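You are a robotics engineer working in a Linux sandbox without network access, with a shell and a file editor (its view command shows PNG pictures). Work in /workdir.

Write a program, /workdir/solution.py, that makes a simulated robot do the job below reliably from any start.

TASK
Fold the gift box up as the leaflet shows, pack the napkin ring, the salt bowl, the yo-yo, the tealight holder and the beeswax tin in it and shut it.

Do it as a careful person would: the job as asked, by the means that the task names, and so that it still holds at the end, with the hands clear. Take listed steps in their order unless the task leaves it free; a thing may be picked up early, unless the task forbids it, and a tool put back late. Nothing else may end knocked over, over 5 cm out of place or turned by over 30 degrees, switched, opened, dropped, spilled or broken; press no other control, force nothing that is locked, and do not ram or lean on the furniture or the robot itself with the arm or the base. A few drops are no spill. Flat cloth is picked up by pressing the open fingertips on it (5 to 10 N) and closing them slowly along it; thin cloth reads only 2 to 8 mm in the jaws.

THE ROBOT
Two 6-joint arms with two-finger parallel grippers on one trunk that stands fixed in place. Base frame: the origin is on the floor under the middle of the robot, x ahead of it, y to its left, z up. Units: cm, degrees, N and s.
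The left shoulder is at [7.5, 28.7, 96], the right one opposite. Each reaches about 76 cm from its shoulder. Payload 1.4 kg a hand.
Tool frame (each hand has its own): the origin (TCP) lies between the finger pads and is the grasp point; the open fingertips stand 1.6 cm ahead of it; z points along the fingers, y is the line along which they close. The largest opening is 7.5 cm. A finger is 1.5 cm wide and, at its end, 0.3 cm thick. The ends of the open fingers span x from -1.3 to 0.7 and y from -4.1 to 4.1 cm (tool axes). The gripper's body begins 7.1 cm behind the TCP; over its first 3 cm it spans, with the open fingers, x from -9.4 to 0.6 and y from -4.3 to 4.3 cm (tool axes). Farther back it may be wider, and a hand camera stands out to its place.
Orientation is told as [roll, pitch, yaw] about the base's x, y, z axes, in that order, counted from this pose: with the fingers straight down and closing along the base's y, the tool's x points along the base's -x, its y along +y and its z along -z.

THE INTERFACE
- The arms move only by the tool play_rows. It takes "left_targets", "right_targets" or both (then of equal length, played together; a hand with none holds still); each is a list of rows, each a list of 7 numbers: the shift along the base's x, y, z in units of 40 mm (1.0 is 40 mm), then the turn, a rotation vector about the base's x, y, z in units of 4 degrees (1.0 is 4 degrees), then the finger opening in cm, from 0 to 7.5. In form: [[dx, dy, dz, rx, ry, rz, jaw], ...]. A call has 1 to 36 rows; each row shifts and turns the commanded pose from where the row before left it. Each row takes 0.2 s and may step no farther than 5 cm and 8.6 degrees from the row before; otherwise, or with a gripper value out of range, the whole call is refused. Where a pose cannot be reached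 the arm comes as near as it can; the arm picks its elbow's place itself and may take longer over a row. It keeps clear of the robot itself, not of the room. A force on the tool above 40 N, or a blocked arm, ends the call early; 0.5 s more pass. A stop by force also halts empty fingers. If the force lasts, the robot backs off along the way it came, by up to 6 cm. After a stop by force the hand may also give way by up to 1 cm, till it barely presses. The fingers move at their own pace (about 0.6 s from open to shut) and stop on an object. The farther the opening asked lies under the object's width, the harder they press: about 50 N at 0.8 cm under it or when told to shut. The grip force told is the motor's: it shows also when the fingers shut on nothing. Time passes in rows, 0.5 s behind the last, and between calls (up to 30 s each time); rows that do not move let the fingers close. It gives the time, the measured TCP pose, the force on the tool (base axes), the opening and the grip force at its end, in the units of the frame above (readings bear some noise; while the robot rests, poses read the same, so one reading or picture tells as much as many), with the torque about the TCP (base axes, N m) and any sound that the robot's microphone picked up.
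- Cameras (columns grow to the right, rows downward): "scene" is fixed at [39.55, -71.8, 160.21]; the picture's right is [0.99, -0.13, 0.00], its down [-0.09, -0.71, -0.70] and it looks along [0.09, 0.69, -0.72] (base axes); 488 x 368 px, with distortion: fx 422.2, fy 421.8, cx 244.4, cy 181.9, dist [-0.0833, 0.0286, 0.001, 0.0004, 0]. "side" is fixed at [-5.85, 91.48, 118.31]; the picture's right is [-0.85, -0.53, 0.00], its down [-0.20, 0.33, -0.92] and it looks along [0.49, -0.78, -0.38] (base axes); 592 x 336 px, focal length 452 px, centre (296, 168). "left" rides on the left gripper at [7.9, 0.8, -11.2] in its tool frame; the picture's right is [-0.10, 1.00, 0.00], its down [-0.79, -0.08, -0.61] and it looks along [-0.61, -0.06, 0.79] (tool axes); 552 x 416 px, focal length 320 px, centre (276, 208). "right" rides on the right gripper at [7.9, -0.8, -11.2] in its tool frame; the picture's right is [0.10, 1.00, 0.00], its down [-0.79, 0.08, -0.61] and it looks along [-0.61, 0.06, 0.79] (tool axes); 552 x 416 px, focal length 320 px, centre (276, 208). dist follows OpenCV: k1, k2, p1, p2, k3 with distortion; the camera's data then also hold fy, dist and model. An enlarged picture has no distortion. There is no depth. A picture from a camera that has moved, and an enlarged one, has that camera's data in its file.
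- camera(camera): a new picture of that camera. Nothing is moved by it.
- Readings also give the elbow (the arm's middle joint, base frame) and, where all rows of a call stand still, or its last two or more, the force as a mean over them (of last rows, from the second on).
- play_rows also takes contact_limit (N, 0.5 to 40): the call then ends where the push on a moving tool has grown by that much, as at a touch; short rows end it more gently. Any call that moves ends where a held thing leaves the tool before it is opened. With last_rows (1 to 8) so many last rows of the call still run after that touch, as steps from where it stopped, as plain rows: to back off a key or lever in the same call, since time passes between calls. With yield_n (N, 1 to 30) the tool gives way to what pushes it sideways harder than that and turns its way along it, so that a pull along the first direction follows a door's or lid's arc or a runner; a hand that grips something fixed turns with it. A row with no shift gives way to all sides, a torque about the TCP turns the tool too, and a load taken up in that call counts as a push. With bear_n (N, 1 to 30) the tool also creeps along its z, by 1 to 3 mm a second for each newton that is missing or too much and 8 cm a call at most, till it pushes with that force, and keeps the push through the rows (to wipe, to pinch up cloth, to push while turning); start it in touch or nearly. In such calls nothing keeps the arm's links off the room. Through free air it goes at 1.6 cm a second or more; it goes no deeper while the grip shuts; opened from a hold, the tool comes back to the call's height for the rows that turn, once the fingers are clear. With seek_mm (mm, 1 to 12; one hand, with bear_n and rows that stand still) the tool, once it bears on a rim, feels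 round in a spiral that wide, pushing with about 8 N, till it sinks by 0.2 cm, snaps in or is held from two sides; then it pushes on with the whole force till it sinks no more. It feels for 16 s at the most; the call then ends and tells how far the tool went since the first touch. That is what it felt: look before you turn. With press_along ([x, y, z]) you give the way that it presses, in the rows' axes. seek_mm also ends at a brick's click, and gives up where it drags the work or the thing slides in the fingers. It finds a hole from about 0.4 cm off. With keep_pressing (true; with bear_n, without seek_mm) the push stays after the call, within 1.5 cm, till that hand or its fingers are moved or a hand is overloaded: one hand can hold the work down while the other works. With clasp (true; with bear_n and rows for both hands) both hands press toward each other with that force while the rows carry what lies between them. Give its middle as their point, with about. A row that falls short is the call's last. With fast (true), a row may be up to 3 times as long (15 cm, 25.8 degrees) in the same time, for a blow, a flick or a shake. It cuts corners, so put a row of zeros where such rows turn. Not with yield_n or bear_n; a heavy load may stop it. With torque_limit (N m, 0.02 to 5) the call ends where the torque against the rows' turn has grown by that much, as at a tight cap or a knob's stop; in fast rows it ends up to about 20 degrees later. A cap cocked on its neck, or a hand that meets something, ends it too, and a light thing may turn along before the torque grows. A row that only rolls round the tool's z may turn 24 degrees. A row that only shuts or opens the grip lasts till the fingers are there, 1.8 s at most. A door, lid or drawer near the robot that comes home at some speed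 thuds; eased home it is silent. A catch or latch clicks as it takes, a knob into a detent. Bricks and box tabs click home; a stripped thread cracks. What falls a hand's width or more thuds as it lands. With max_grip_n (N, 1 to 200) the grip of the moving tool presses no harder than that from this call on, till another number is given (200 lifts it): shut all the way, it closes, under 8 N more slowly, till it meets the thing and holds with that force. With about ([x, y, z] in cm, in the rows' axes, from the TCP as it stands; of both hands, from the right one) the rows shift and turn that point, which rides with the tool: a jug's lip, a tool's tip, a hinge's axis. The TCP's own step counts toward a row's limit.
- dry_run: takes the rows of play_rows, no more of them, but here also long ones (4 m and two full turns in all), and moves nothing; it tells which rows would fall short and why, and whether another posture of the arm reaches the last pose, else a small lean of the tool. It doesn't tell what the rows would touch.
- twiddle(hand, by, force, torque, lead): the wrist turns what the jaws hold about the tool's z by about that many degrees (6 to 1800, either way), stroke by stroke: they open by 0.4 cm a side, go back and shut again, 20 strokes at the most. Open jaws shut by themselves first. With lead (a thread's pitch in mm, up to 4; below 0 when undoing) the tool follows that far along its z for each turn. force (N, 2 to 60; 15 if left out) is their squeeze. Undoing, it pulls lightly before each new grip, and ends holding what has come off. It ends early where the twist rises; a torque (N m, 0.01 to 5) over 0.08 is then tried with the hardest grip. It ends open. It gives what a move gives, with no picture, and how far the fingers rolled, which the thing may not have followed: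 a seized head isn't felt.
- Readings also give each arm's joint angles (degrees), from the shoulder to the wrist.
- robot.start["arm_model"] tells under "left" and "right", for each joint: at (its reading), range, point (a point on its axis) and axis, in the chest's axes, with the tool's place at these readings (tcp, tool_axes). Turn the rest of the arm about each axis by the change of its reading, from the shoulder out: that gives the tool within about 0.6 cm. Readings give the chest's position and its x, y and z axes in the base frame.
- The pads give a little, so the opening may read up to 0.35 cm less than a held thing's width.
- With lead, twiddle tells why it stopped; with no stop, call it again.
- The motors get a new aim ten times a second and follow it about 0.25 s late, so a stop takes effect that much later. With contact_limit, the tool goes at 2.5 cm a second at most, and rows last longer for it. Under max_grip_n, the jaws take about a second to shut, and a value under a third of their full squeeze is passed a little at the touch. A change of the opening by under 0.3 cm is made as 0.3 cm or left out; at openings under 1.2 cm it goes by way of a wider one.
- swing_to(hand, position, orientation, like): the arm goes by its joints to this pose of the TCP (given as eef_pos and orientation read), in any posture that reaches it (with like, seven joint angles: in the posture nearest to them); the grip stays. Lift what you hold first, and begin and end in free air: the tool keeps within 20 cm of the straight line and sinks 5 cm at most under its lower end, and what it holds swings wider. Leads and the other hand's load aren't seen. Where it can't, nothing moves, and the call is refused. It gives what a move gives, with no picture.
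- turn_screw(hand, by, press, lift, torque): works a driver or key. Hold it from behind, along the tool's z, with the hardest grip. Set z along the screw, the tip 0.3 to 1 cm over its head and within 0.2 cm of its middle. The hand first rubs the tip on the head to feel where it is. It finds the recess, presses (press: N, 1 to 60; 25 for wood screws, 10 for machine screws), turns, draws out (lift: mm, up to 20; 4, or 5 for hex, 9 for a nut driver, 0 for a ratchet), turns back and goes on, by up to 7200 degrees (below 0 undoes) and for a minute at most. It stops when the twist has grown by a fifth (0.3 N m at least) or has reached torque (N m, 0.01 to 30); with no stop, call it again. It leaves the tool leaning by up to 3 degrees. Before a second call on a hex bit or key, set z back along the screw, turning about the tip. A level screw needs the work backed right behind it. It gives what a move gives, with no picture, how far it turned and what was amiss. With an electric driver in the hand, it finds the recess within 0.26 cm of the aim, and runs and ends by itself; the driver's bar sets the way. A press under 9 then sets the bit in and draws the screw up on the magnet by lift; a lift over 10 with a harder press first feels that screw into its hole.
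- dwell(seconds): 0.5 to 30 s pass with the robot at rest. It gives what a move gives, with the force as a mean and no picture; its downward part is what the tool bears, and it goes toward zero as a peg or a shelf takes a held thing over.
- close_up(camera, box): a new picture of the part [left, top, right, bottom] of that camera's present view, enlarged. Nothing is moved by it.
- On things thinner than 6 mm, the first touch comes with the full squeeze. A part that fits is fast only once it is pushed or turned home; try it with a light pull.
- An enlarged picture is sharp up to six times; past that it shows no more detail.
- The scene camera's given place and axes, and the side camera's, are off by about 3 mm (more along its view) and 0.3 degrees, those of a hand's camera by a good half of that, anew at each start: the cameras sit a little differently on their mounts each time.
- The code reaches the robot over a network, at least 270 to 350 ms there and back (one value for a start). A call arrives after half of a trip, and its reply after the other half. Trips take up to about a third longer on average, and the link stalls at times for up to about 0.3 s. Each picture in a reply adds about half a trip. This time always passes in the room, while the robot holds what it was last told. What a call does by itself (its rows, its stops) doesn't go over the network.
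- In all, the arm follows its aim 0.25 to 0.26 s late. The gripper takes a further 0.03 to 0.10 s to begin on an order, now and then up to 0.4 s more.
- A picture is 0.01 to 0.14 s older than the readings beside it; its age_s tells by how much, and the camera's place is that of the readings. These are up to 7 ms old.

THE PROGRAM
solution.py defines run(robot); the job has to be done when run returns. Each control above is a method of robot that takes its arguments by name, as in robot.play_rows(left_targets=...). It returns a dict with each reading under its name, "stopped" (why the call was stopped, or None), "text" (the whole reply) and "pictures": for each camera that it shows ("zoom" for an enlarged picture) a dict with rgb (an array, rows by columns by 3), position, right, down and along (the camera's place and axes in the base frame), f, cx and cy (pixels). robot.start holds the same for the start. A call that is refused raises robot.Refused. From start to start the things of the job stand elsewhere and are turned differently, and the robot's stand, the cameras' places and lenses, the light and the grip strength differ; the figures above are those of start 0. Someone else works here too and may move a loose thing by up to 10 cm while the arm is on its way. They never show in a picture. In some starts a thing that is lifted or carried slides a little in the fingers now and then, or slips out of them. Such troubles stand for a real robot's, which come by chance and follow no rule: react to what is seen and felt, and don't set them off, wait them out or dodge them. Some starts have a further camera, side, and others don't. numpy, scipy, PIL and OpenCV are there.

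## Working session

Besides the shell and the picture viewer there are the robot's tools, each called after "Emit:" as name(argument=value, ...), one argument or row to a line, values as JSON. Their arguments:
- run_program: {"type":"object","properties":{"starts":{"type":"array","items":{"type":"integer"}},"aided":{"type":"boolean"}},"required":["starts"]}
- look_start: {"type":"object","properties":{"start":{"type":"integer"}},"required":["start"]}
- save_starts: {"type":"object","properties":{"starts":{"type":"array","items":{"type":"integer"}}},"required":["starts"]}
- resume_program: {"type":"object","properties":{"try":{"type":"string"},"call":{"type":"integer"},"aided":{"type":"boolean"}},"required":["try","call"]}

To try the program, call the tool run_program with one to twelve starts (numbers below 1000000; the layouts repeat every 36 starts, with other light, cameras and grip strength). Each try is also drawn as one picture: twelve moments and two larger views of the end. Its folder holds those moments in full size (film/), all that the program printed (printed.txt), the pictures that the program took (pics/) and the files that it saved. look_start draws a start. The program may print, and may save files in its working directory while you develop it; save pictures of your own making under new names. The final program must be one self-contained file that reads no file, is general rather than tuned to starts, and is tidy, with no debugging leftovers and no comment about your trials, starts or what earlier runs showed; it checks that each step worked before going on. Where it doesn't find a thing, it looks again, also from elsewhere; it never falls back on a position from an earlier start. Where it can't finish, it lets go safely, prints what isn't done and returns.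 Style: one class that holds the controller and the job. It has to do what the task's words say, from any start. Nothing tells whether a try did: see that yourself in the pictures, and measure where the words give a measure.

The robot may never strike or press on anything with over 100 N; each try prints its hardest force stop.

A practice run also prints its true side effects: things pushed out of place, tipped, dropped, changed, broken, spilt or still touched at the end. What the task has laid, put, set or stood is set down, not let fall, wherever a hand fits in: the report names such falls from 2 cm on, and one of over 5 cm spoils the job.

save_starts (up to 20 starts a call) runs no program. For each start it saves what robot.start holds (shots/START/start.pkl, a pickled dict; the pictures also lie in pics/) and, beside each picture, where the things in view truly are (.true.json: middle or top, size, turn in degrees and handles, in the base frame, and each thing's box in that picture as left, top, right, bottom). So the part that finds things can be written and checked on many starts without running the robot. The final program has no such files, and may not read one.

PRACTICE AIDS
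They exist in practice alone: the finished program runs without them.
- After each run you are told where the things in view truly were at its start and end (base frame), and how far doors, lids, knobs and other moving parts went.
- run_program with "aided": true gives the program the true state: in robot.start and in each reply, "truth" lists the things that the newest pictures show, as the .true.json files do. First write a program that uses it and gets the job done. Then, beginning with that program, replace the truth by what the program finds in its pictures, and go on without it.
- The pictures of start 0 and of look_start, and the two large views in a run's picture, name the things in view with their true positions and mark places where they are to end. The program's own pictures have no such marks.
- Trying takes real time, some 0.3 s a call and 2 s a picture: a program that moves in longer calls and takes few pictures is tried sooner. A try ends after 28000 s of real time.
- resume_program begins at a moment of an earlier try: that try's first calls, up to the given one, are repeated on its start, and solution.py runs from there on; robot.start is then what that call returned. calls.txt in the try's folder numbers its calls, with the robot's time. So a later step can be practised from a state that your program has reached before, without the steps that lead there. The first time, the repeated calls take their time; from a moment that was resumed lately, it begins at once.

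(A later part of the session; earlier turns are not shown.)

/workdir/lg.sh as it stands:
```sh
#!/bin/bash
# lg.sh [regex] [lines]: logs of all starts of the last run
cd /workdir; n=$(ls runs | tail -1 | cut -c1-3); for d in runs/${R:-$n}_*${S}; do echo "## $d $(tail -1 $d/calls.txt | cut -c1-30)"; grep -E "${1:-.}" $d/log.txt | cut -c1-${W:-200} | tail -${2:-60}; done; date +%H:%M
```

```bash
cd /workdir && W=170 ./lg.sh 'PRINT|rror|GAVE|thud|STOP|DONE|edge\?|packed.*False' 16; grep -n "click\|raise_front\|roll_front\|sink_tabs\|fold_back\|crease_lid\|^shut" runs/127_start29/log.txt runs/127_start4032/log.txt runs/119_start29/log.txt | cut -c1-200; grep -h DONE runs/11[5-9]*/log.txt runs/124*/log.txt | grep -o "WT=[0-9]*" | sort | uniq -c
```

```text
## runs/127_start29 593 1892.2 s camera
DONE LFE=90 LS=91 LBE=90 FW=90 WT=77 IW=102 BW=87 LW=96 RFE=90 RS=90 LID=92 RBE=90 FL=88 RW=99
## runs/127_start4032 585 1876.8 s camera
 edge? bees (False,) [ 31.7  -29.43] 0 1624
 edge? bees (True,) [ 31.7  -29.43] 98 258
DONE LFE=90 IW=92 WT=87 FW=89 LS=91 RFE=90 RS=90 LBE=90 BW=88 LW=95 RBE=90 LID=93 FL=87 RW=97
## runs/127_start4038 654 2015.6 s camera
STOP 156 ['<module>', 'raise_sides', 'stroke'] stopped in row 10 (left hand): the force on the tool passed  l[ 1 -1 -1]p[  0   0 -20]
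STOP 166 ['<module>', 'raise_sides', 'stroke'] stopped in row 8 (left hand): the force on the tool passed i l[ 1 -2  0]p[  0   0 -13]
STOP 175 ['<module>', 'raise_sides', 'stroke'] stopped in row 15 (left hand): the force on the tool passed  l[1 0 0]p[  0   0 -16]
STOP 603 ['<module>', 'pack', 'transfer'] stopped in row 6 (right hand): the held thing left the tool; r[-1 -2  0]p[0 0 0]
 edge? bees (False,) [ 54.7  -27.07] 0 2625
 edge? bees (True,) [ 54.77 -26.97] -52 587
DONE LS=91 LFE=90 LBE=90 FW=89 WT=87 BW=87 IW=92 LW=98 RS=90 RFE=90 RBE=90 RW=94 LID=92 FL=88
## runs/127_start4062 661 2063.3 s camera
STOP 400 ['<module>', 'fold_front', 'sink_tabs'] stopped in row 4 (left hand): the force on the tool passed i r[-4 -2  0]p[  0 -11   0]
PRINT Trouble in folding the front wall: stopped in row 4 (left hand): the force on the tool passed its limit at 40 N (the readings are from after the stop) ['fold_front'
DONE LS=90 LBE=89 LFE=90 BW=87 FW=89 LW=97 WT=85 IW=94 LID=92 RS=90 RFE=90 RBE=89 RW=93 FL=87
18:39
runs/127_start29/log.txt:57:HIGH 344 ['<module>', 'fold_front', 'raise_front'] l[-3  5 25]p[  0   0 -18]
runs/127_start29/log.txt:58:raise_front 9/5/4w0.0F4 19/9/8w0.2F25 91/34/13w6.0F8
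runs/127_start29/log.txt:59:roll_front 89/71/78w3.6F4 90/67/113w1.0F5 89/60/109w1.5F3
runs/127_start29/log.txt:60:   > 356 heard: click, click
runs/127_start29/log.txt:61:HIGH 356 ['<module>', 'fold_front', 'sink_tabs'] r[-9  8 25]p[  9  -8 -26]
runs/127_start29/log.txt:62:sink_tabs 90/82/98w7.5F28 90/82/98w7.5F7 90/81/98w7.0F8 90/81/98w7.3F1
runs/127_start29/log.txt:68:fold_back 81w0.2F17 31w0.2F8 31w3.2F3
runs/127_start29/log.txt:87:crease_lid ?/20w0.0F2 ?/7w0.0F1
runs/127_start29/log.txt:116:shut ?/93/87w0.0F6 ?/93/87w0.0F2 ?/92/89w0.0F6 87/92/88w0.0F2 ?/92/88w0.0F1 ?/92/88w0.0F2
runs/127_start4032/log.txt:53:raise_front 3/1/1w0.0F3 28/8/7w0.2F17 91/47/13w6.0F7
runs/127_start4032/log.txt:54:roll_front 91/98/50w3.7F6 91/97/60w2.8F3 90/70/110w0.9F3 89/73/92w1.8F3
runs/127_start4032/log.txt:55:HIGH 357 ['fold_front', 'sink_tabs', 'touch_down'] l[-3 -1 24]p[  0   0 -20]
runs/127_start4032/log.txt:56:HIGH 358 ['<module>', 'fold_front', 'sink_tabs'] l[-3 -5 24]p[  0   5 -20] r[1 9 1]p[  0 -11   0]
runs/127_start4032/log.txt:57:   > 361 heard: click, click
runs/127_start4032/log.txt:58:HIGH 361 ['<module>', 'fold_front', 'sink_tabs'] r[-9  8 26]p[  9  -8 -26]
runs/127_start4032/log.txt:59:sink_tabs 90/90/90w7.5F28 90/91/90w7.5F8 89/89/90w7.0F10 89/89/90w7.3F2
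runs/127_start4032/log.txt:65:fold_back 91w0.2F19 35w0.2F3 34w3.2F1
runs/127_start4032/log.txt:82:crease_lid ?/22w0.0F3 ?/9w0.0F2
runs/127_start4032/log.txt:113:shut ?/94/85w0.0F6 ?/94/85w0.0F2 ?/92/89w0.0F8 88/93/87w0.0F1 ?/93/87w0.0F1 ?/93/87w0.0F3
runs/119_start29/log.txt:31:shut ?/93/87w0.0F7 ?/93/87w0.0F2 ?/92/89w0.0F5 87/92/88w0.0F0 ?/92/88w0.0F2 ?/92/88w0.0F1
      3 WT=85
     24 WT=86
     10 WT=87
      1 WT=89
```

```bash
cd /workdir && grep -h "^roll_front" runs/11[5-9]*/log.txt runs/12[47]*/log.txt | cut -c1-100 | awk '{print $2,$3}' | sort | awk '{printf "%s | ", $0} END{print ""}' | cut -c1-1500; grep -h "^raise_front\|^roll_front\|^sink_tabs" runs/11[78]_start29/log.txt; sed -n 50,64p runs/127_start29/log.txt | cut -c1-160; sed -n '/def front_key/,/def sink_tabs/p' src/6_tray.py
```

```text
88/64/86w3.6F3 90/70/110w1.0F2 | 89/71/78w3.6F4 90/67/113w1.0F5 | 90/71/82w3.4F4 90/66/114w1.1F3 | 90/98/48w3.6F7 91/96/62w2.7F3 | 90/98/49w3.6F6 90/96/60w2.7F4 | 91/97/48w3.4F5 91/95/62w2.6F4 | 91/98/42w3.6F4 91/97/60w2.6F4 | 91/98/42w3.6F5 91/97/60w2.6F4 | 91/98/42w3.6F6 91/96/60w2.5F5 | 91/98/42w3.6F6 91/96/60w2.6F4 | 91/98/43w3.6F5 91/97/59w2.5F4 | 91/98/43w3.6F6 91/97/60w2.5F3 | 91/98/43w3.6F6 91/97/60w2.5F4 | 91/98/43w3.6F8 90/97/60w2.6F2 | 91/98/44w3.6F4 91/97/59w2.6F3 | 91/98/44w3.6F5 90/97/60w2.5F3 | 91/98/44w3.6F5 91/96/60w2.6F4 | 91/98/45w3.6F4 90/97/60w2.5F3 | 91/98/45w3.6F5 91/97/60w2.6F3 | 91/98/45w3.6F5 91/97/60w2.6F3 | 91/98/45w3.6F6 91/97/60w2.6F4 | 91/98/45w3.6F7 91/96/60w2.6F2 | 91/98/45w3.6F8 91/97/60w2.6F3 | 91/98/46w3.6F4 91/96/60w2.7F3 | 91/98/46w3.6F4 91/96/60w2.7F4 | 91/98/46w3.6F5 91/96/60w2.6F4 | 91/98/46w3.6F6 91/97/60w2.6F3 | 91/98/46w3.6F7 91/96/61w2.6F4 | 91/98/47w3.4F8 91/97/60w2.6F3 | 91/98/47w3.6F5 91/97/60w2.7F3 | 91/98/47w3.6F7 91/97/60w2.7F3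 | 91/98/48w3.4F5 91/97/60w2.6F5 | 91/98/48w3.6F4 91/96/60w2.6F3 | 91/98/48w3.6F5 91/95/62w2.6F3 | 91/98/48w3.6F5 91/96/60w2.7F3 | 91/98/48w3.6F5 91/96/61w2.6F4 | 91/98/48w3.6F6 91/96/61w2.6F3 | 91/98/48w3.6F7 91/96/60w2.7F2 | 91/98/48w3.6F7 91/97/60w2.6F3 | 91/98/49w3.4F5 91/96/61w2.7F3 | 91/98/50w3.3F6 91/96/61w2.7F2 | 91/98/50w3.4F5 91/96/60w2.7F3 | 91/98/50w3.6F5 91/96/61w2.8F2 | 91/98/50w3.6F6 91/95/62w2.7F3 | 91/98/50w3.7F6 91/97/60w2.8F3 | 91/98/52w3.4F7 91/97/60w2.9F1 | 91/98/52w3.6F4 91/96/61w2
raise_front 2/1/0w0.0F1 27/8/7w0.2F21 91/46/13w6.0F4
roll_front 91/98/47w3.6F7 91/97/60w2.7F3 90/69/111w0.9F4 89/74/93w1.8F4
sink_tabs 90/70/110w7.0F2 90/70/110w7.0F21 90/70/110w7.0F21
sink_tabs 90/90/90w7.5F28 90/90/90w7.5F10 89/89/90w7.0F10 89/89/90w7.4F1
raise_front 2/0/0w0.0F3 26/8/7w0.2F20 91/45/14w6.0F5
roll_front 90/98/48w3.6F7 91/96/62w2.7F3 90/70/110w0.9F3 90/70/109w1.7F3
sink_tabs 90/90/90w7.5F28 90/90/90w7.5F9 89/89/90w7.0F11 89/89/90w7.3F1
 look 317 r 1.00 (42.6,6.2,-1) err0.3,-0.3,0.1 
fold_ear -1 -1 
== folding the left front ear call 317 t 974 cpu 23
 look 331 l 1.00 (42.6,6.2,-1) err0.4,-0.3,-0.0 
fold_ear -1 1 151/84w0.0F1 89/84w0.0F1
== folding the left back ear call 331 t 1036 cpu 24
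 look 336 r IW 0.68!BW!FL 0.67!BW!FL 0.78!FW!WT 0.95 (42.7,6.6,-1) err0.4,0.1,0.3 
HIGH 344 ['<module>', 'fold_front', 'raise_front'] l[-3  5 25]p[  0   0 -18]
raise_front 9/5/4w0.0F4 19/9/8w0.2F25 91/34/13w6.0F8
roll_front 89/71/78w3.6F4 90/67/113w1.0F5 89/60/109w1.5F3
   > 356 heard: click, click
HIGH 356 ['<module>', 'fold_front', 'sink_tabs'] r[-9  8 25]p[  9  -8 -26]
sink_tabs 90/82/98w7.5F28 90/82/98w7.5F7 90/81/98w7.0F8 90/81/98w7.3F1
 look 363 r !RW 0.60!BW!FL 0.82!LW 0.81!LW 1.00 1.00 (42.9,6.6,-0) err0.3,-0.3,0.3 
== folding the front wall call 363 t 1159 cpu 29
    def front_key(y, z, roll, width, push=(0, 0, 0), **more):
        """The jaws astride the front wall; y and z place the inner finger, from the wall's foot."""
        return Key(R=rz(90) @ upright(1, roll), at=(0, y - 9.65, z), tip=(0, 1), width=width, push=push,
                   speed=0.8, **more)

    def raise_front(self):
        """Tips the box to get the fingers under the front wall, and stands that wall up.

        The inner finger leads its far end. A wall that is curled already is caught by the outer one.
        """
        key = self.front_key
        self.to_bench(-1)
        self.park('left')
        self.travel('right', key(-13, 7, -45, 0, squeeze=0))
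        self.hold_side('left', -1, 3)
        self.move('right', key(-12.5, 2, -55, 0), key(-12, 1.2, -55, 0))
        self.move('left', Key(push=(0, 0, -1)), Key(R=rx(-14) @ facing('left'), at=(-9.15, 3.4, 2.8), speed=0.3))
        self.move('right', key(-6.8, 1.2, -55, 0), key(-6.3, 3.3, -55, 0))
        self.move('left', Key(R=facing('left', 1), at=(-9.15, 3, 1), speed=0.3), Key(push=(0, 0, -18)))
        if self.folds['top'] < 25:
            self.move('right', key(-6.2, 6.1, -52, 0), key(-4.4, 7.6, -46, 0), key(-1.9, 8.5, -38, 2),
                      key(1.2, 8.6, -28, 5, (0, 3, 0)), key(2.6, 7.2, -20, 6, (0, 3, -3)))
        else:
            self.move('right', key(-6.2, 6.1, -52, 0), key(-1.9, 8.6, -54, 7.2), key(1.4, 8.6, -54, 7.2, (0, 2, 0)),
                      key(2.6, 7.9, -50, 5.8, (0, 3, 0)), key(3.3, 7, -43, 4.7, (0, 4, -1)),
                      key(3.7, 5.4, -24, 4.2, (0, 3, -5)))

    def roll_front(self):
        """Rolls the wall's inner half down over the ears and squeezes the two halves together.

        The jaws close on a rising slant, because the tabs ride up on the floor on their way.
        """
        key = self.front_key
        self.move('right', key(3.7, 5.4, -24, 4.2, (0, 3, -5)), Key(rows=8), key(3.7, 3.4, -5, 4.1, (0, 3, -5)),
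                  key(3.2, 2, 3, 3.7, (0, 1, -5)), key(2.9, 1.1, 7, 3.6, (0, 0, -4)))
        for grip, y, z, roll, width in ((15, 2.3, 1, 6, 2.9), (30, 1.4, 1, 4, 1.8),
                                        (50, 1.1, 1.1, 1, 1.3), (50, 1, 1.2, -4, 1.2)):
            if self.opening('right') > 1.15:
                self.move('right', key(y, z, roll, width, (0, 0, -2), squeeze=4, rows=5), hold=10, max_grip_n=grip)
        if not 0.6 < self.opening('right') < 1.6:
            raise RuntimeError("the front wall doesn't roll over")
        self.move('right', Key(tip=(0, 0), push=(0, 0, 0), width=1.5, squeeze=0, rows=4),
                  Key(R=astride(), at=(0, -9.3, 2.9), push=(0, 0, 2), rows=6))

    def sink_tabs(self):
```

```bash
cd /workdir && ls && ls src dev | head -80 && wc -l src/*.py && cat lg.sh && cat mk2.py
```

```text
dev
final_b.py
final_c.py
lg.sh
mk.sh
mk2.py
mock.py
mock2.py
mockall.sh
mont.py
pics
rect.py
runs
shots
showtruth.py
solution.py
src
src_b
src_c
start0
dev:
a1.py
a10.py
a2.py
a3.py
a4.py
a5.py
a6.py
a7.py
a8.py
a9.py
a9b.py
b1.py
b10.py
b11.py
b2.py
b3.py
b4.py
b5.py
b6.py
b7.py
b8.py
b9.py
base.py
box0.py
cal0.py
calvals.py
col0.py
col1.py
ctl0.py
ctl1.py
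ctl2.py
dry1.pkl
dry2.pkl
dry3.pkl
e1.py
e10.py
e11.py
e12.py
e13.py
e14.py
e15.py
e16.py
e17.py
e2.py
e3.py
e4.py
e5.py
e6.py
e7.py
e8.py
e9.py
edge1.py
edges.json
f1.py
f10.py
f11.py
f12.py
f13.py
f14.py
f15.py
f16.py
f17.py
f2.py
f3.py
f4.py
f5.py
f6.py
f7.py
f8.py
f9.py
feat.py
g1.py
g2.py
g3.py
g4.py
harness.py
lay.py
lib2.py
lib3.py
   374 src/1_geometry.py
   285 src/2_pictures.py
   311 src/3_control.py
   300 src/4_seeing.py
   188 src/5_gifts.py
   341 src/6_tray.py
   229 src/7_lid.py
    43 src/8_job.py
     4 src/9_run.py
  2075 total
#!/bin/bash
# lg.sh [regex] [lines]: logs of all starts of the last run
cd /workdir; n=$(ls runs | tail -1 | cut -c1-3); for d in runs/${R:-$n}_*${S}; do echo "## $d $(tail -1 $d/calls.txt | cut -c1-30)"; grep -E "${1:-.}" $d/log.txt | cut -c1-${W:-200} | tail -${2:-60}; done; date +%H:%M
"""mk2.py EXPERIMENT [RUN CALL]: builds solution.py from src/, the harness and an experiment; 'final' builds the real one."""
import sys,glob,pickle,zlib,base64
src=''.join(open(f).read() for f in sorted(glob.glob('/workdir/src/[1-9]*.py')))
if sys.argv[1]!='final':
    st=''
    if len(sys.argv)>2:
        f=glob.glob('/workdir/runs/%s/state_%s.pkl'%(sys.argv[2],sys.argv[3]))[0]; st=base64.b64encode(zlib.compress(pickle.dumps(pickle.load(open(f,'rb'))[0]))).decode(); src+='\nSTATE_FILE=%r\n'%f
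    src+='\nSTATE=%r\n'%st+open('/workdir/dev/harness.py').read()+open('/workdir/dev/%s.py'%sys.argv[1]).read()
open('/workdir/solution.py','w').write(src); compile(src,'solution.py','exec')
```

```bash
cd /workdir && cat src/3_control.py
```

```text
Key = dict


class GiftBoxJob:
    """The controller of both arms, and the job.

    A hand moves from key to key. A key may give, in self.frame: at or by (where the tip is to be),
    R (the tool's axes) and push (a force to bear with); also tip (x on the fingertip, and which
    finger: -1, 1, or 0 for midway), width (the opening) and squeeze (how far under it the jaws are
    sent); and its pace: speed (cm a row), turn (degrees a row) and rows (the least number).
    """

    def __init__(self, robot):
        self.robot = robot
        self.reply = robot.start
        self.frame = np.eye(4)
        self.error = {hand: USUAL_ERROR.copy() for hand in HANDS}
        self.command = {hand: self.reading(hand) for hand in HANDS}
        self.unsure = set()                  # hands whose commanded pose is known only roughly
        self.aim, self.sent, self.posture = {}, {}, {}
        self.heading = {hand: np.zeros(6) for hand in HANDS}
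        self.heard = []
        self.random = np.random.default_rng(0)
        for hand in HANDS:
            self.adopt(hand)
        self.colours = {}
        self.box = None
        self.folds = {}
        self.gifts = {}
        self.dropped = set()                 # gifts that have slipped from the jaws
        self.carrier = None
        self.tray_held = False
        self.bare = self.edge = self.end = None
        self.backdrop = np.array(list(itertools.product([52], range(-24, 57, 3), range(74, 105, 3))))

    # -------------------------------------------------------------------------------- moving

    def reading(self, hand):
        turn = Rotation.from_euler('xyz', self.reply[hand + '_orientation'], degrees=True)
        return pose(turn.as_matrix() @ FINGERS_DOWN, self.reply[hand + '_eef_pos'])

    def angles(self, hand):
        return joints(hand, self.reading(hand))[0]

    def opening(self, hand):
        return float(np.clip(self.reply[hand + '_gripper_width'], 0, 7.5))

    def place_of(self, hand):
        return true_tool(hand, self.angles(hand), self.error[hand])

    def adopt(self, hand):
        """Takes where the hand is as where it is meant to be; a grip is kept."""
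        width = self.opening(hand)
        squeeze = 1.3 * (self.reply[hand + '_gripper_force'] > 4)
        self.aim[hand] = dict(pose=self.place_of(hand), width=width, squeeze=squeeze, tip=(0, 0), push=np.zeros(3))
        self.posture[hand] = self.angles(hand)
        self.sent[hand] = (self.reading(hand), max(width - squeeze, 0))

    def motor_angles(self, hand, wanted):
        """What the motors have to read for the tool truly to be at the wanted pose."""
        asked = wanted
        for _ in range(3):
            got = true_tool(hand, joints(hand, asked)[0], self.error[hand])
            asked = pose(wanted[..., :3, :3] @ inv(got[..., :3, :3]) @ asked[..., :3, :3],
                         (asked + wanted - got)[..., :3, 3])
        return joints(hand, asked)

    @staticmethod
    def tip_point(tip, width):
        return np.array((tip[0], tip[1] * width / 2, TIP))

    def resolve(self, aim, key):
        """The aim that a key leads to from the given one."""
        new = {**aim, **{name: key[name] for name in ('width', 'squeeze', 'tip') if name in key}}
        turn = self.frame[:3, :3]
        R = turn @ key['R'] if 'R' in key else aim['pose'][:3, :3]
        at = apply(aim['pose'], self.tip_point(new['tip'], aim['width'])) + turn @ key.get('by', (0, 0, 0))
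        if 'at' in key:
            at = apply(self.frame, key['at'])
        new['pose'] = pose(R, at - R @ self.tip_point(new['tip'], new['width']))
        if 'push' in key:
            new['push'] = turn @ key['push']
        return new

    @staticmethod
    def rows_needed(start, end, key):
        step = offset(inv(start['pose']) @ end['pose'])
        return int(np.ceil(max(norm(step[:3]) / key.get('speed', 2), norm(step[3:]) / key.get('turn', 6),
                               norm(end['push'] - start['push']) / 3, key.get('rows', 1)) - 1e-6))

    def target(self, hand, start, end, share):
        """The pose and opening to command this far between two aims.

        The soft joints are led by what the push will bend them and by what friction holds back.
        Where the elbow can't stretch far enough, the hand falls short in reach and keeps its height.
        """
        def mix(a, b):
            return a + share * (b - a)

        tips = [self.tip_point(end['tip'], aim['width']) for aim in (start, end)]
        R = start['pose'][:3, :3]
        R = R @ from_vector(share * to_vector(R.T @ end['pose'][:3, :3]))
        at = mix(apply(start['pose'], tips[0]), apply(end['pose'], tips[1]))
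        q, margin = self.motor_angles(hand, pose(R, at - R @ mix(*tips)))
        if margin < -15:
            raise RuntimeError(f"the {hand} hand can't reach")
        q = bearing(hand, q, at, mix(start['push'], end['push']))
        q = np.clip(q + max(LOWEST[2] - q[2], 0) * np.array((0, -0.5, 1, -0.5, 0, 0)), LOWEST, HIGHEST)
        self.heading[hand] = np.clip(self.heading[hand] + (q - self.posture[hand]) / 0.08, -1, 1)
        self.posture[hand] = q
        jaw = float(np.clip(mix(start['width'], end['width']) - end['squeeze'], 0, 7.5))
        if abs(jaw - self.sent[hand][1]) < 0.299 and 0 < jaw < 7.5:
            jaw = self.sent[hand][1]
        self.sent[hand] = (tool(hand, q + FRICTION_LAG * self.heading[hand]), jaw)
        return self.sent[hand]

    def row(self, hand, goal, jaw):
        """The row that takes the commanded pose to the goal, rounded as the robot rounds it."""
        now = self.command[hand]
        shift, turn = goal[:3, 3] - now[:3, 3], to_vector(goal[:3, :3] @ now[:3, :3].T)
        shift = np.round(shift * 4.9 / max(norm(shift), 4.9), 2)
        turn = np.round(turn * 8.4 / max(norm(turn), 8.4), 1)
        self.command[hand] = pose(from_vector(turn) @ now[:3, :3], now[:3, 3] + shift)
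        return np.r_[shift / 4, turn / 4, jaw].tolist()

    def send(self, targets, **limits):
        """Makes one call; tells why it ended early, if it did."""
        rows = {hand + '_targets': [self.row(hand, *t) for t in targets[hand]] for hand in targets}
        self.reply = self.robot.play_rows(**rows, **limits)
        self.heard += re.findall(r'\w+', str(self.reply.get('heard') or ''))
        short = re.search(r'\w+ hand out of reach.*?row (\d+).*', self.reply['text'])
        if self.reply['stopped']:
            self.command = {hand: self.reading(hand) for hand in HANDS}
        elif short:
            self.command.update({hand: targets[hand][int(short[1]) - 1][0] for hand in targets})
            self.unsure.update(targets)
        return self.reply['stopped'] or short and short[0]

    def play(self, targets, **limits):
        """Plays the targets, call by call.

        Card slipping from the jaws is no reason to stop, nor is a row that falls a little short.
        """
        done, lost, count = 0, 0, len(next(iter(targets.values())))
        while done < count:
            trouble = self.send({hand: targets[hand][done:done + 36] for hand in targets}, **limits)
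            if not trouble:
                done += 36
                continue
            short = re.search(r'short by ([\d.]+) cm and ([\d.]+)', trouble)
            lost += float(short[1]) + float(short[2]) / 8 if short else 0
            if lost > 1.6 or not (short or 'left the tool' in trouble):
                raise RuntimeError(re.split('[;,]', trouble)[0])
            row = re.search(r'row (\d+)', trouble)
            done += max(int(row[1]) - 1, 1) if row else 1
            for idle in set(HANDS) - set(targets):
                self.send({idle: [self.sent[idle]]})

    def move_both(self, paths, hold=0, **limits):
        """Moves the hands through their lists of keys in step, then holds for so many rows."""
        targets = {hand: [] for hand in paths}
        try:
            for keys in itertools.zip_longest(*paths.values(), fillvalue={}):
                ends = {hand: self.resolve(self.aim[hand], key) for hand, key in zip(paths, keys)}
                count = max(self.rows_needed(self.aim[h], ends[h], key) for h, key in zip(paths, keys))
                for hand, i in itertools.product(paths, range(1, count + 1)):
                    targets[hand].append(self.target(hand, self.aim[hand], ends[hand], i / count))
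                self.aim.update(ends)
            self.play({hand: rows + rows[-1:] * hold for hand, rows in targets.items()}, **limits)
        except (RuntimeError, self.robot.Refused):
            for hand in HANDS:
                self.adopt(hand)
            raise

    def move(self, hand, *keys, **options):
        self.move_both({hand: keys}, **options)

    def wait(self, seconds):
        self.reply = self.robot.dwell(seconds=seconds)

    def touch_down(self, hand, at, force):
        """Sets the tip down gently from above, then bears on it."""
        self.move(hand, Key(at=np.add(at, (0, 0, 1))), Key(by=(0, 0, -1.2), speed=0.4),
                  Key(at=at, push=(0, 0, -force)))

    def let_go(self, hand):
        """Eases off, opens a little and withdraws upward."""
        up = self.frame[2, :3]
        width = self.opening(hand)
        self.tray_held &= hand == 'left'
        self.move(hand, Key(push=(0, 0, 0)), Key(by=0.3 * up),
                  Key(tip=(0, 0), width=min(width + 3, 7.5), squeeze=0, rows=3), Key(by=7 * up))

    def free_hands(self):
        """Sets down whatever is held, lets go of it and withdraws."""
        for hand in HANDS:
            with contextlib.suppress(RuntimeError, self.robot.Refused):
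                if self.aim[hand]['squeeze'] and self.carrier == hand:
                    self.frame = np.eye(4)
                    height = self.place_of(hand)[2, 3] - TABLE - TIP
                    self.move(hand, Key(by=(0, 0, 0.5 - height), speed=0.4), contact_limit=6)
                elif hand == 'right' and self.tray_held:
                    self.bring_tray(*self.last_station(), 0)
            with contextlib.suppress(RuntimeError, self.robot.Refused):
                q = joints(hand, self.place_of(hand))[0]
                if self.clearance(hand, q[None], self.opening(hand), self.obstacles())[0, 1:3].min() < 2:
                    self.let_go(hand)
        self.carrier = None

    def obstacles(self):
        """A cloud of points on all that stands on the table."""
        rim = np.array([(3 * cos(a), 3 * sin(a), 2.5) for a in range(0, 360, 45)] + [(0, 0, 2.5)])
        clouds = [self.backdrop] + [apply(place, rim) for place in self.gifts.values()]
        return np.vstack(clouds if self.box is None else clouds + [box_points(self.box, self.folds)])

    def clearance(self, hand, q, width, points):
        """For each posture, its gaps to the robot's body, the table, the points and the other arm."""
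        a, b = capsules(hand, q, width)
        other = OTHER[hand]
        c, d = capsules(other, joints(other, self.aim[other]['pose'])[0], self.opening(other))
        arms = segment_gap(a[:, :, None], b[:, :, None], c, d) - RADIUS[:, None] - RADIUS
        thin = points[::4]
        wrist = segment_gap(a[:, 1:6, None], b[:, 1:6, None], thin, thin) - RADIUS[1:6, None]
        things = np.minimum(wrist.min((1, 2)), hand_gap(hand, tool(hand, q), width, points))
        table = (np.minimum(a, b)[..., 2] - RADIUS).min(1) - TABLE
        return np.stack([body_gap(hand, a, b), table, things, arms.min((1, 2))], 1)

    def plan(self, hand, start, goal, width):
        """A list of postures that leads clear of everything from the start to the goal."""
        points = self.obstacles()
        ends = self.clearance(hand, np.array([start, goal]), width, points)
        needed = np.minimum(ends.min(0) - 0.3, (2.5, 5.5, 2, 3.5))

        def line(a, b, step):
            return np.linspace(a, b, int(abs(b - a).max() / step) + 2)

        def free(a, b):
            return all((self.clearance(hand, line(a, b, step), width, points) >= needed).all()
                       for step in (15, 2.5))

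        def nearest(tree, q):
            return min(tree, key=lambda branch: norm(branch[-1] - q))

        trees, way = ([[start]], [[goal]]), [start, goal] if free(start, goal) else None
        for i in range(0 if way else 2500):
            guess = (start + goal) / 2 + self.random.normal(size=6) * min(10 + i, 50)
            guess = np.clip(guess, LOWEST + 9, HIGHEST - 9)
            branch = nearest(trees[i % 2], guess)
            guess = branch[-1] + (guess - branch[-1]) * 20 / max(abs(guess - branch[-1]).max(), 20)
            if free(branch[-1], guess):
                trees[i % 2].append(branch + [guess])
                meeting = nearest(trees[1 - i % 2], guess)
                if free(meeting[-1], guess):
                    way = (branch + [guess] + meeting[::-1])[::-1 if i % 2 else 1]
                    break
        if not way:
            raise RuntimeError(f'the {hand} arm finds no free way')
        postures = []
        while len(way) > 1:
            j = next(j for j in range(len(way) - 1, 0, -1) if j == 1 or free(way[0], way[j]))
            postures += list(line(way[0], way[j], 6)[1:])
            way = way[j:]
        return postures

    def travel(self, hand, key):
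        """Takes the hand through free air to a key."""
        aim, goal = self.aim[hand], self.resolve(self.aim[hand], key)
        end, margin = joints(hand, goal['pose'])
        if margin < -4:
            raise RuntimeError(f"the {hand} hand can't reach")
        way = self.plan(hand, joints(hand, aim['pose'])[0], end, aim['width'])
        keys = [Key(R=M[:3, :3], at=apply(M, (0, 0, TIP)), tip=(0, 0), speed=4.5, turn=8.3)
                for M in inv(self.frame) @ tool(hand, np.array(way))]
        self.move(hand, *keys[:-1], Key(keys[-1], rows=3), key)
        asked = self.sent[hand][0]
        astray = offset(inv(asked) @ self.reading(hand))
        if hand in self.unsure or norm(astray[:3]) > 0.9 or norm(astray[3:]) > 2:
            turn = Rotation.from_matrix(asked[:3, :3] @ FINGERS_DOWN).as_euler('xyz', degrees=True)
            self.reply = self.robot.swing_to(hand=hand, position=asked[:3, 3].tolist(),
                                             orientation=turn.tolist(),
                                             like=np.insert(self.posture[hand], 2, 0).tolist())
            self.command[hand] = asked
            self.unsure.discard(hand)

    def take_posture(self, hand, q, **jaws):
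        M = inv(self.frame) @ tool(hand, q)
        self.travel(hand, Key(R=M[:3, :3], at=apply(M, (0, 0, TIP)), tip=(0, 0), **jaws))

    def park(self, hand):
        """Takes the arm out of the other one's way."""
        rest = np.array((-35.0, 5, 90, 65, 90, 0))
        if abs(joints(hand, self.aim[hand]['pose'])[0] - rest).max() > 10:
            self.take_posture(hand, rest)

    def ease(self, hand, keys):
        """How much room the arm has at the tightest of these keys; the fingers may touch things."""
        aims = list(itertools.accumulate(keys, self.resolve, initial=self.aim[hand]))[1:]
        poses = np.array([aim['pose'] for aim in aims])
        q, margin = joints(hand, poses)
        if margin.min() < -5:
            return margin.min() / 4
        a, b = capsules(hand, q, aims[0]['width'])
        points = self.obstacles()[::2]
        things = segment_gap(a[:, 1:6, None], b[:, 1:6, None], points, points) - RADIUS[1:6, None]
        table = np.minimum(a, b)[:, :6, 2] - RADIUS[:6] - TABLE
        q, margin = self.motor_angles(hand, poses)
        q = np.r_[q, bearing(hand, q, poses[:, :3, 3], np.array([aim['push'] for aim in aims]))]
        body = body_gap(hand, *capsules(hand, q, aims[0]['width']))
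        return min(margin.min() / 4, body.min() - 0.7, things.min(), table.min())
```

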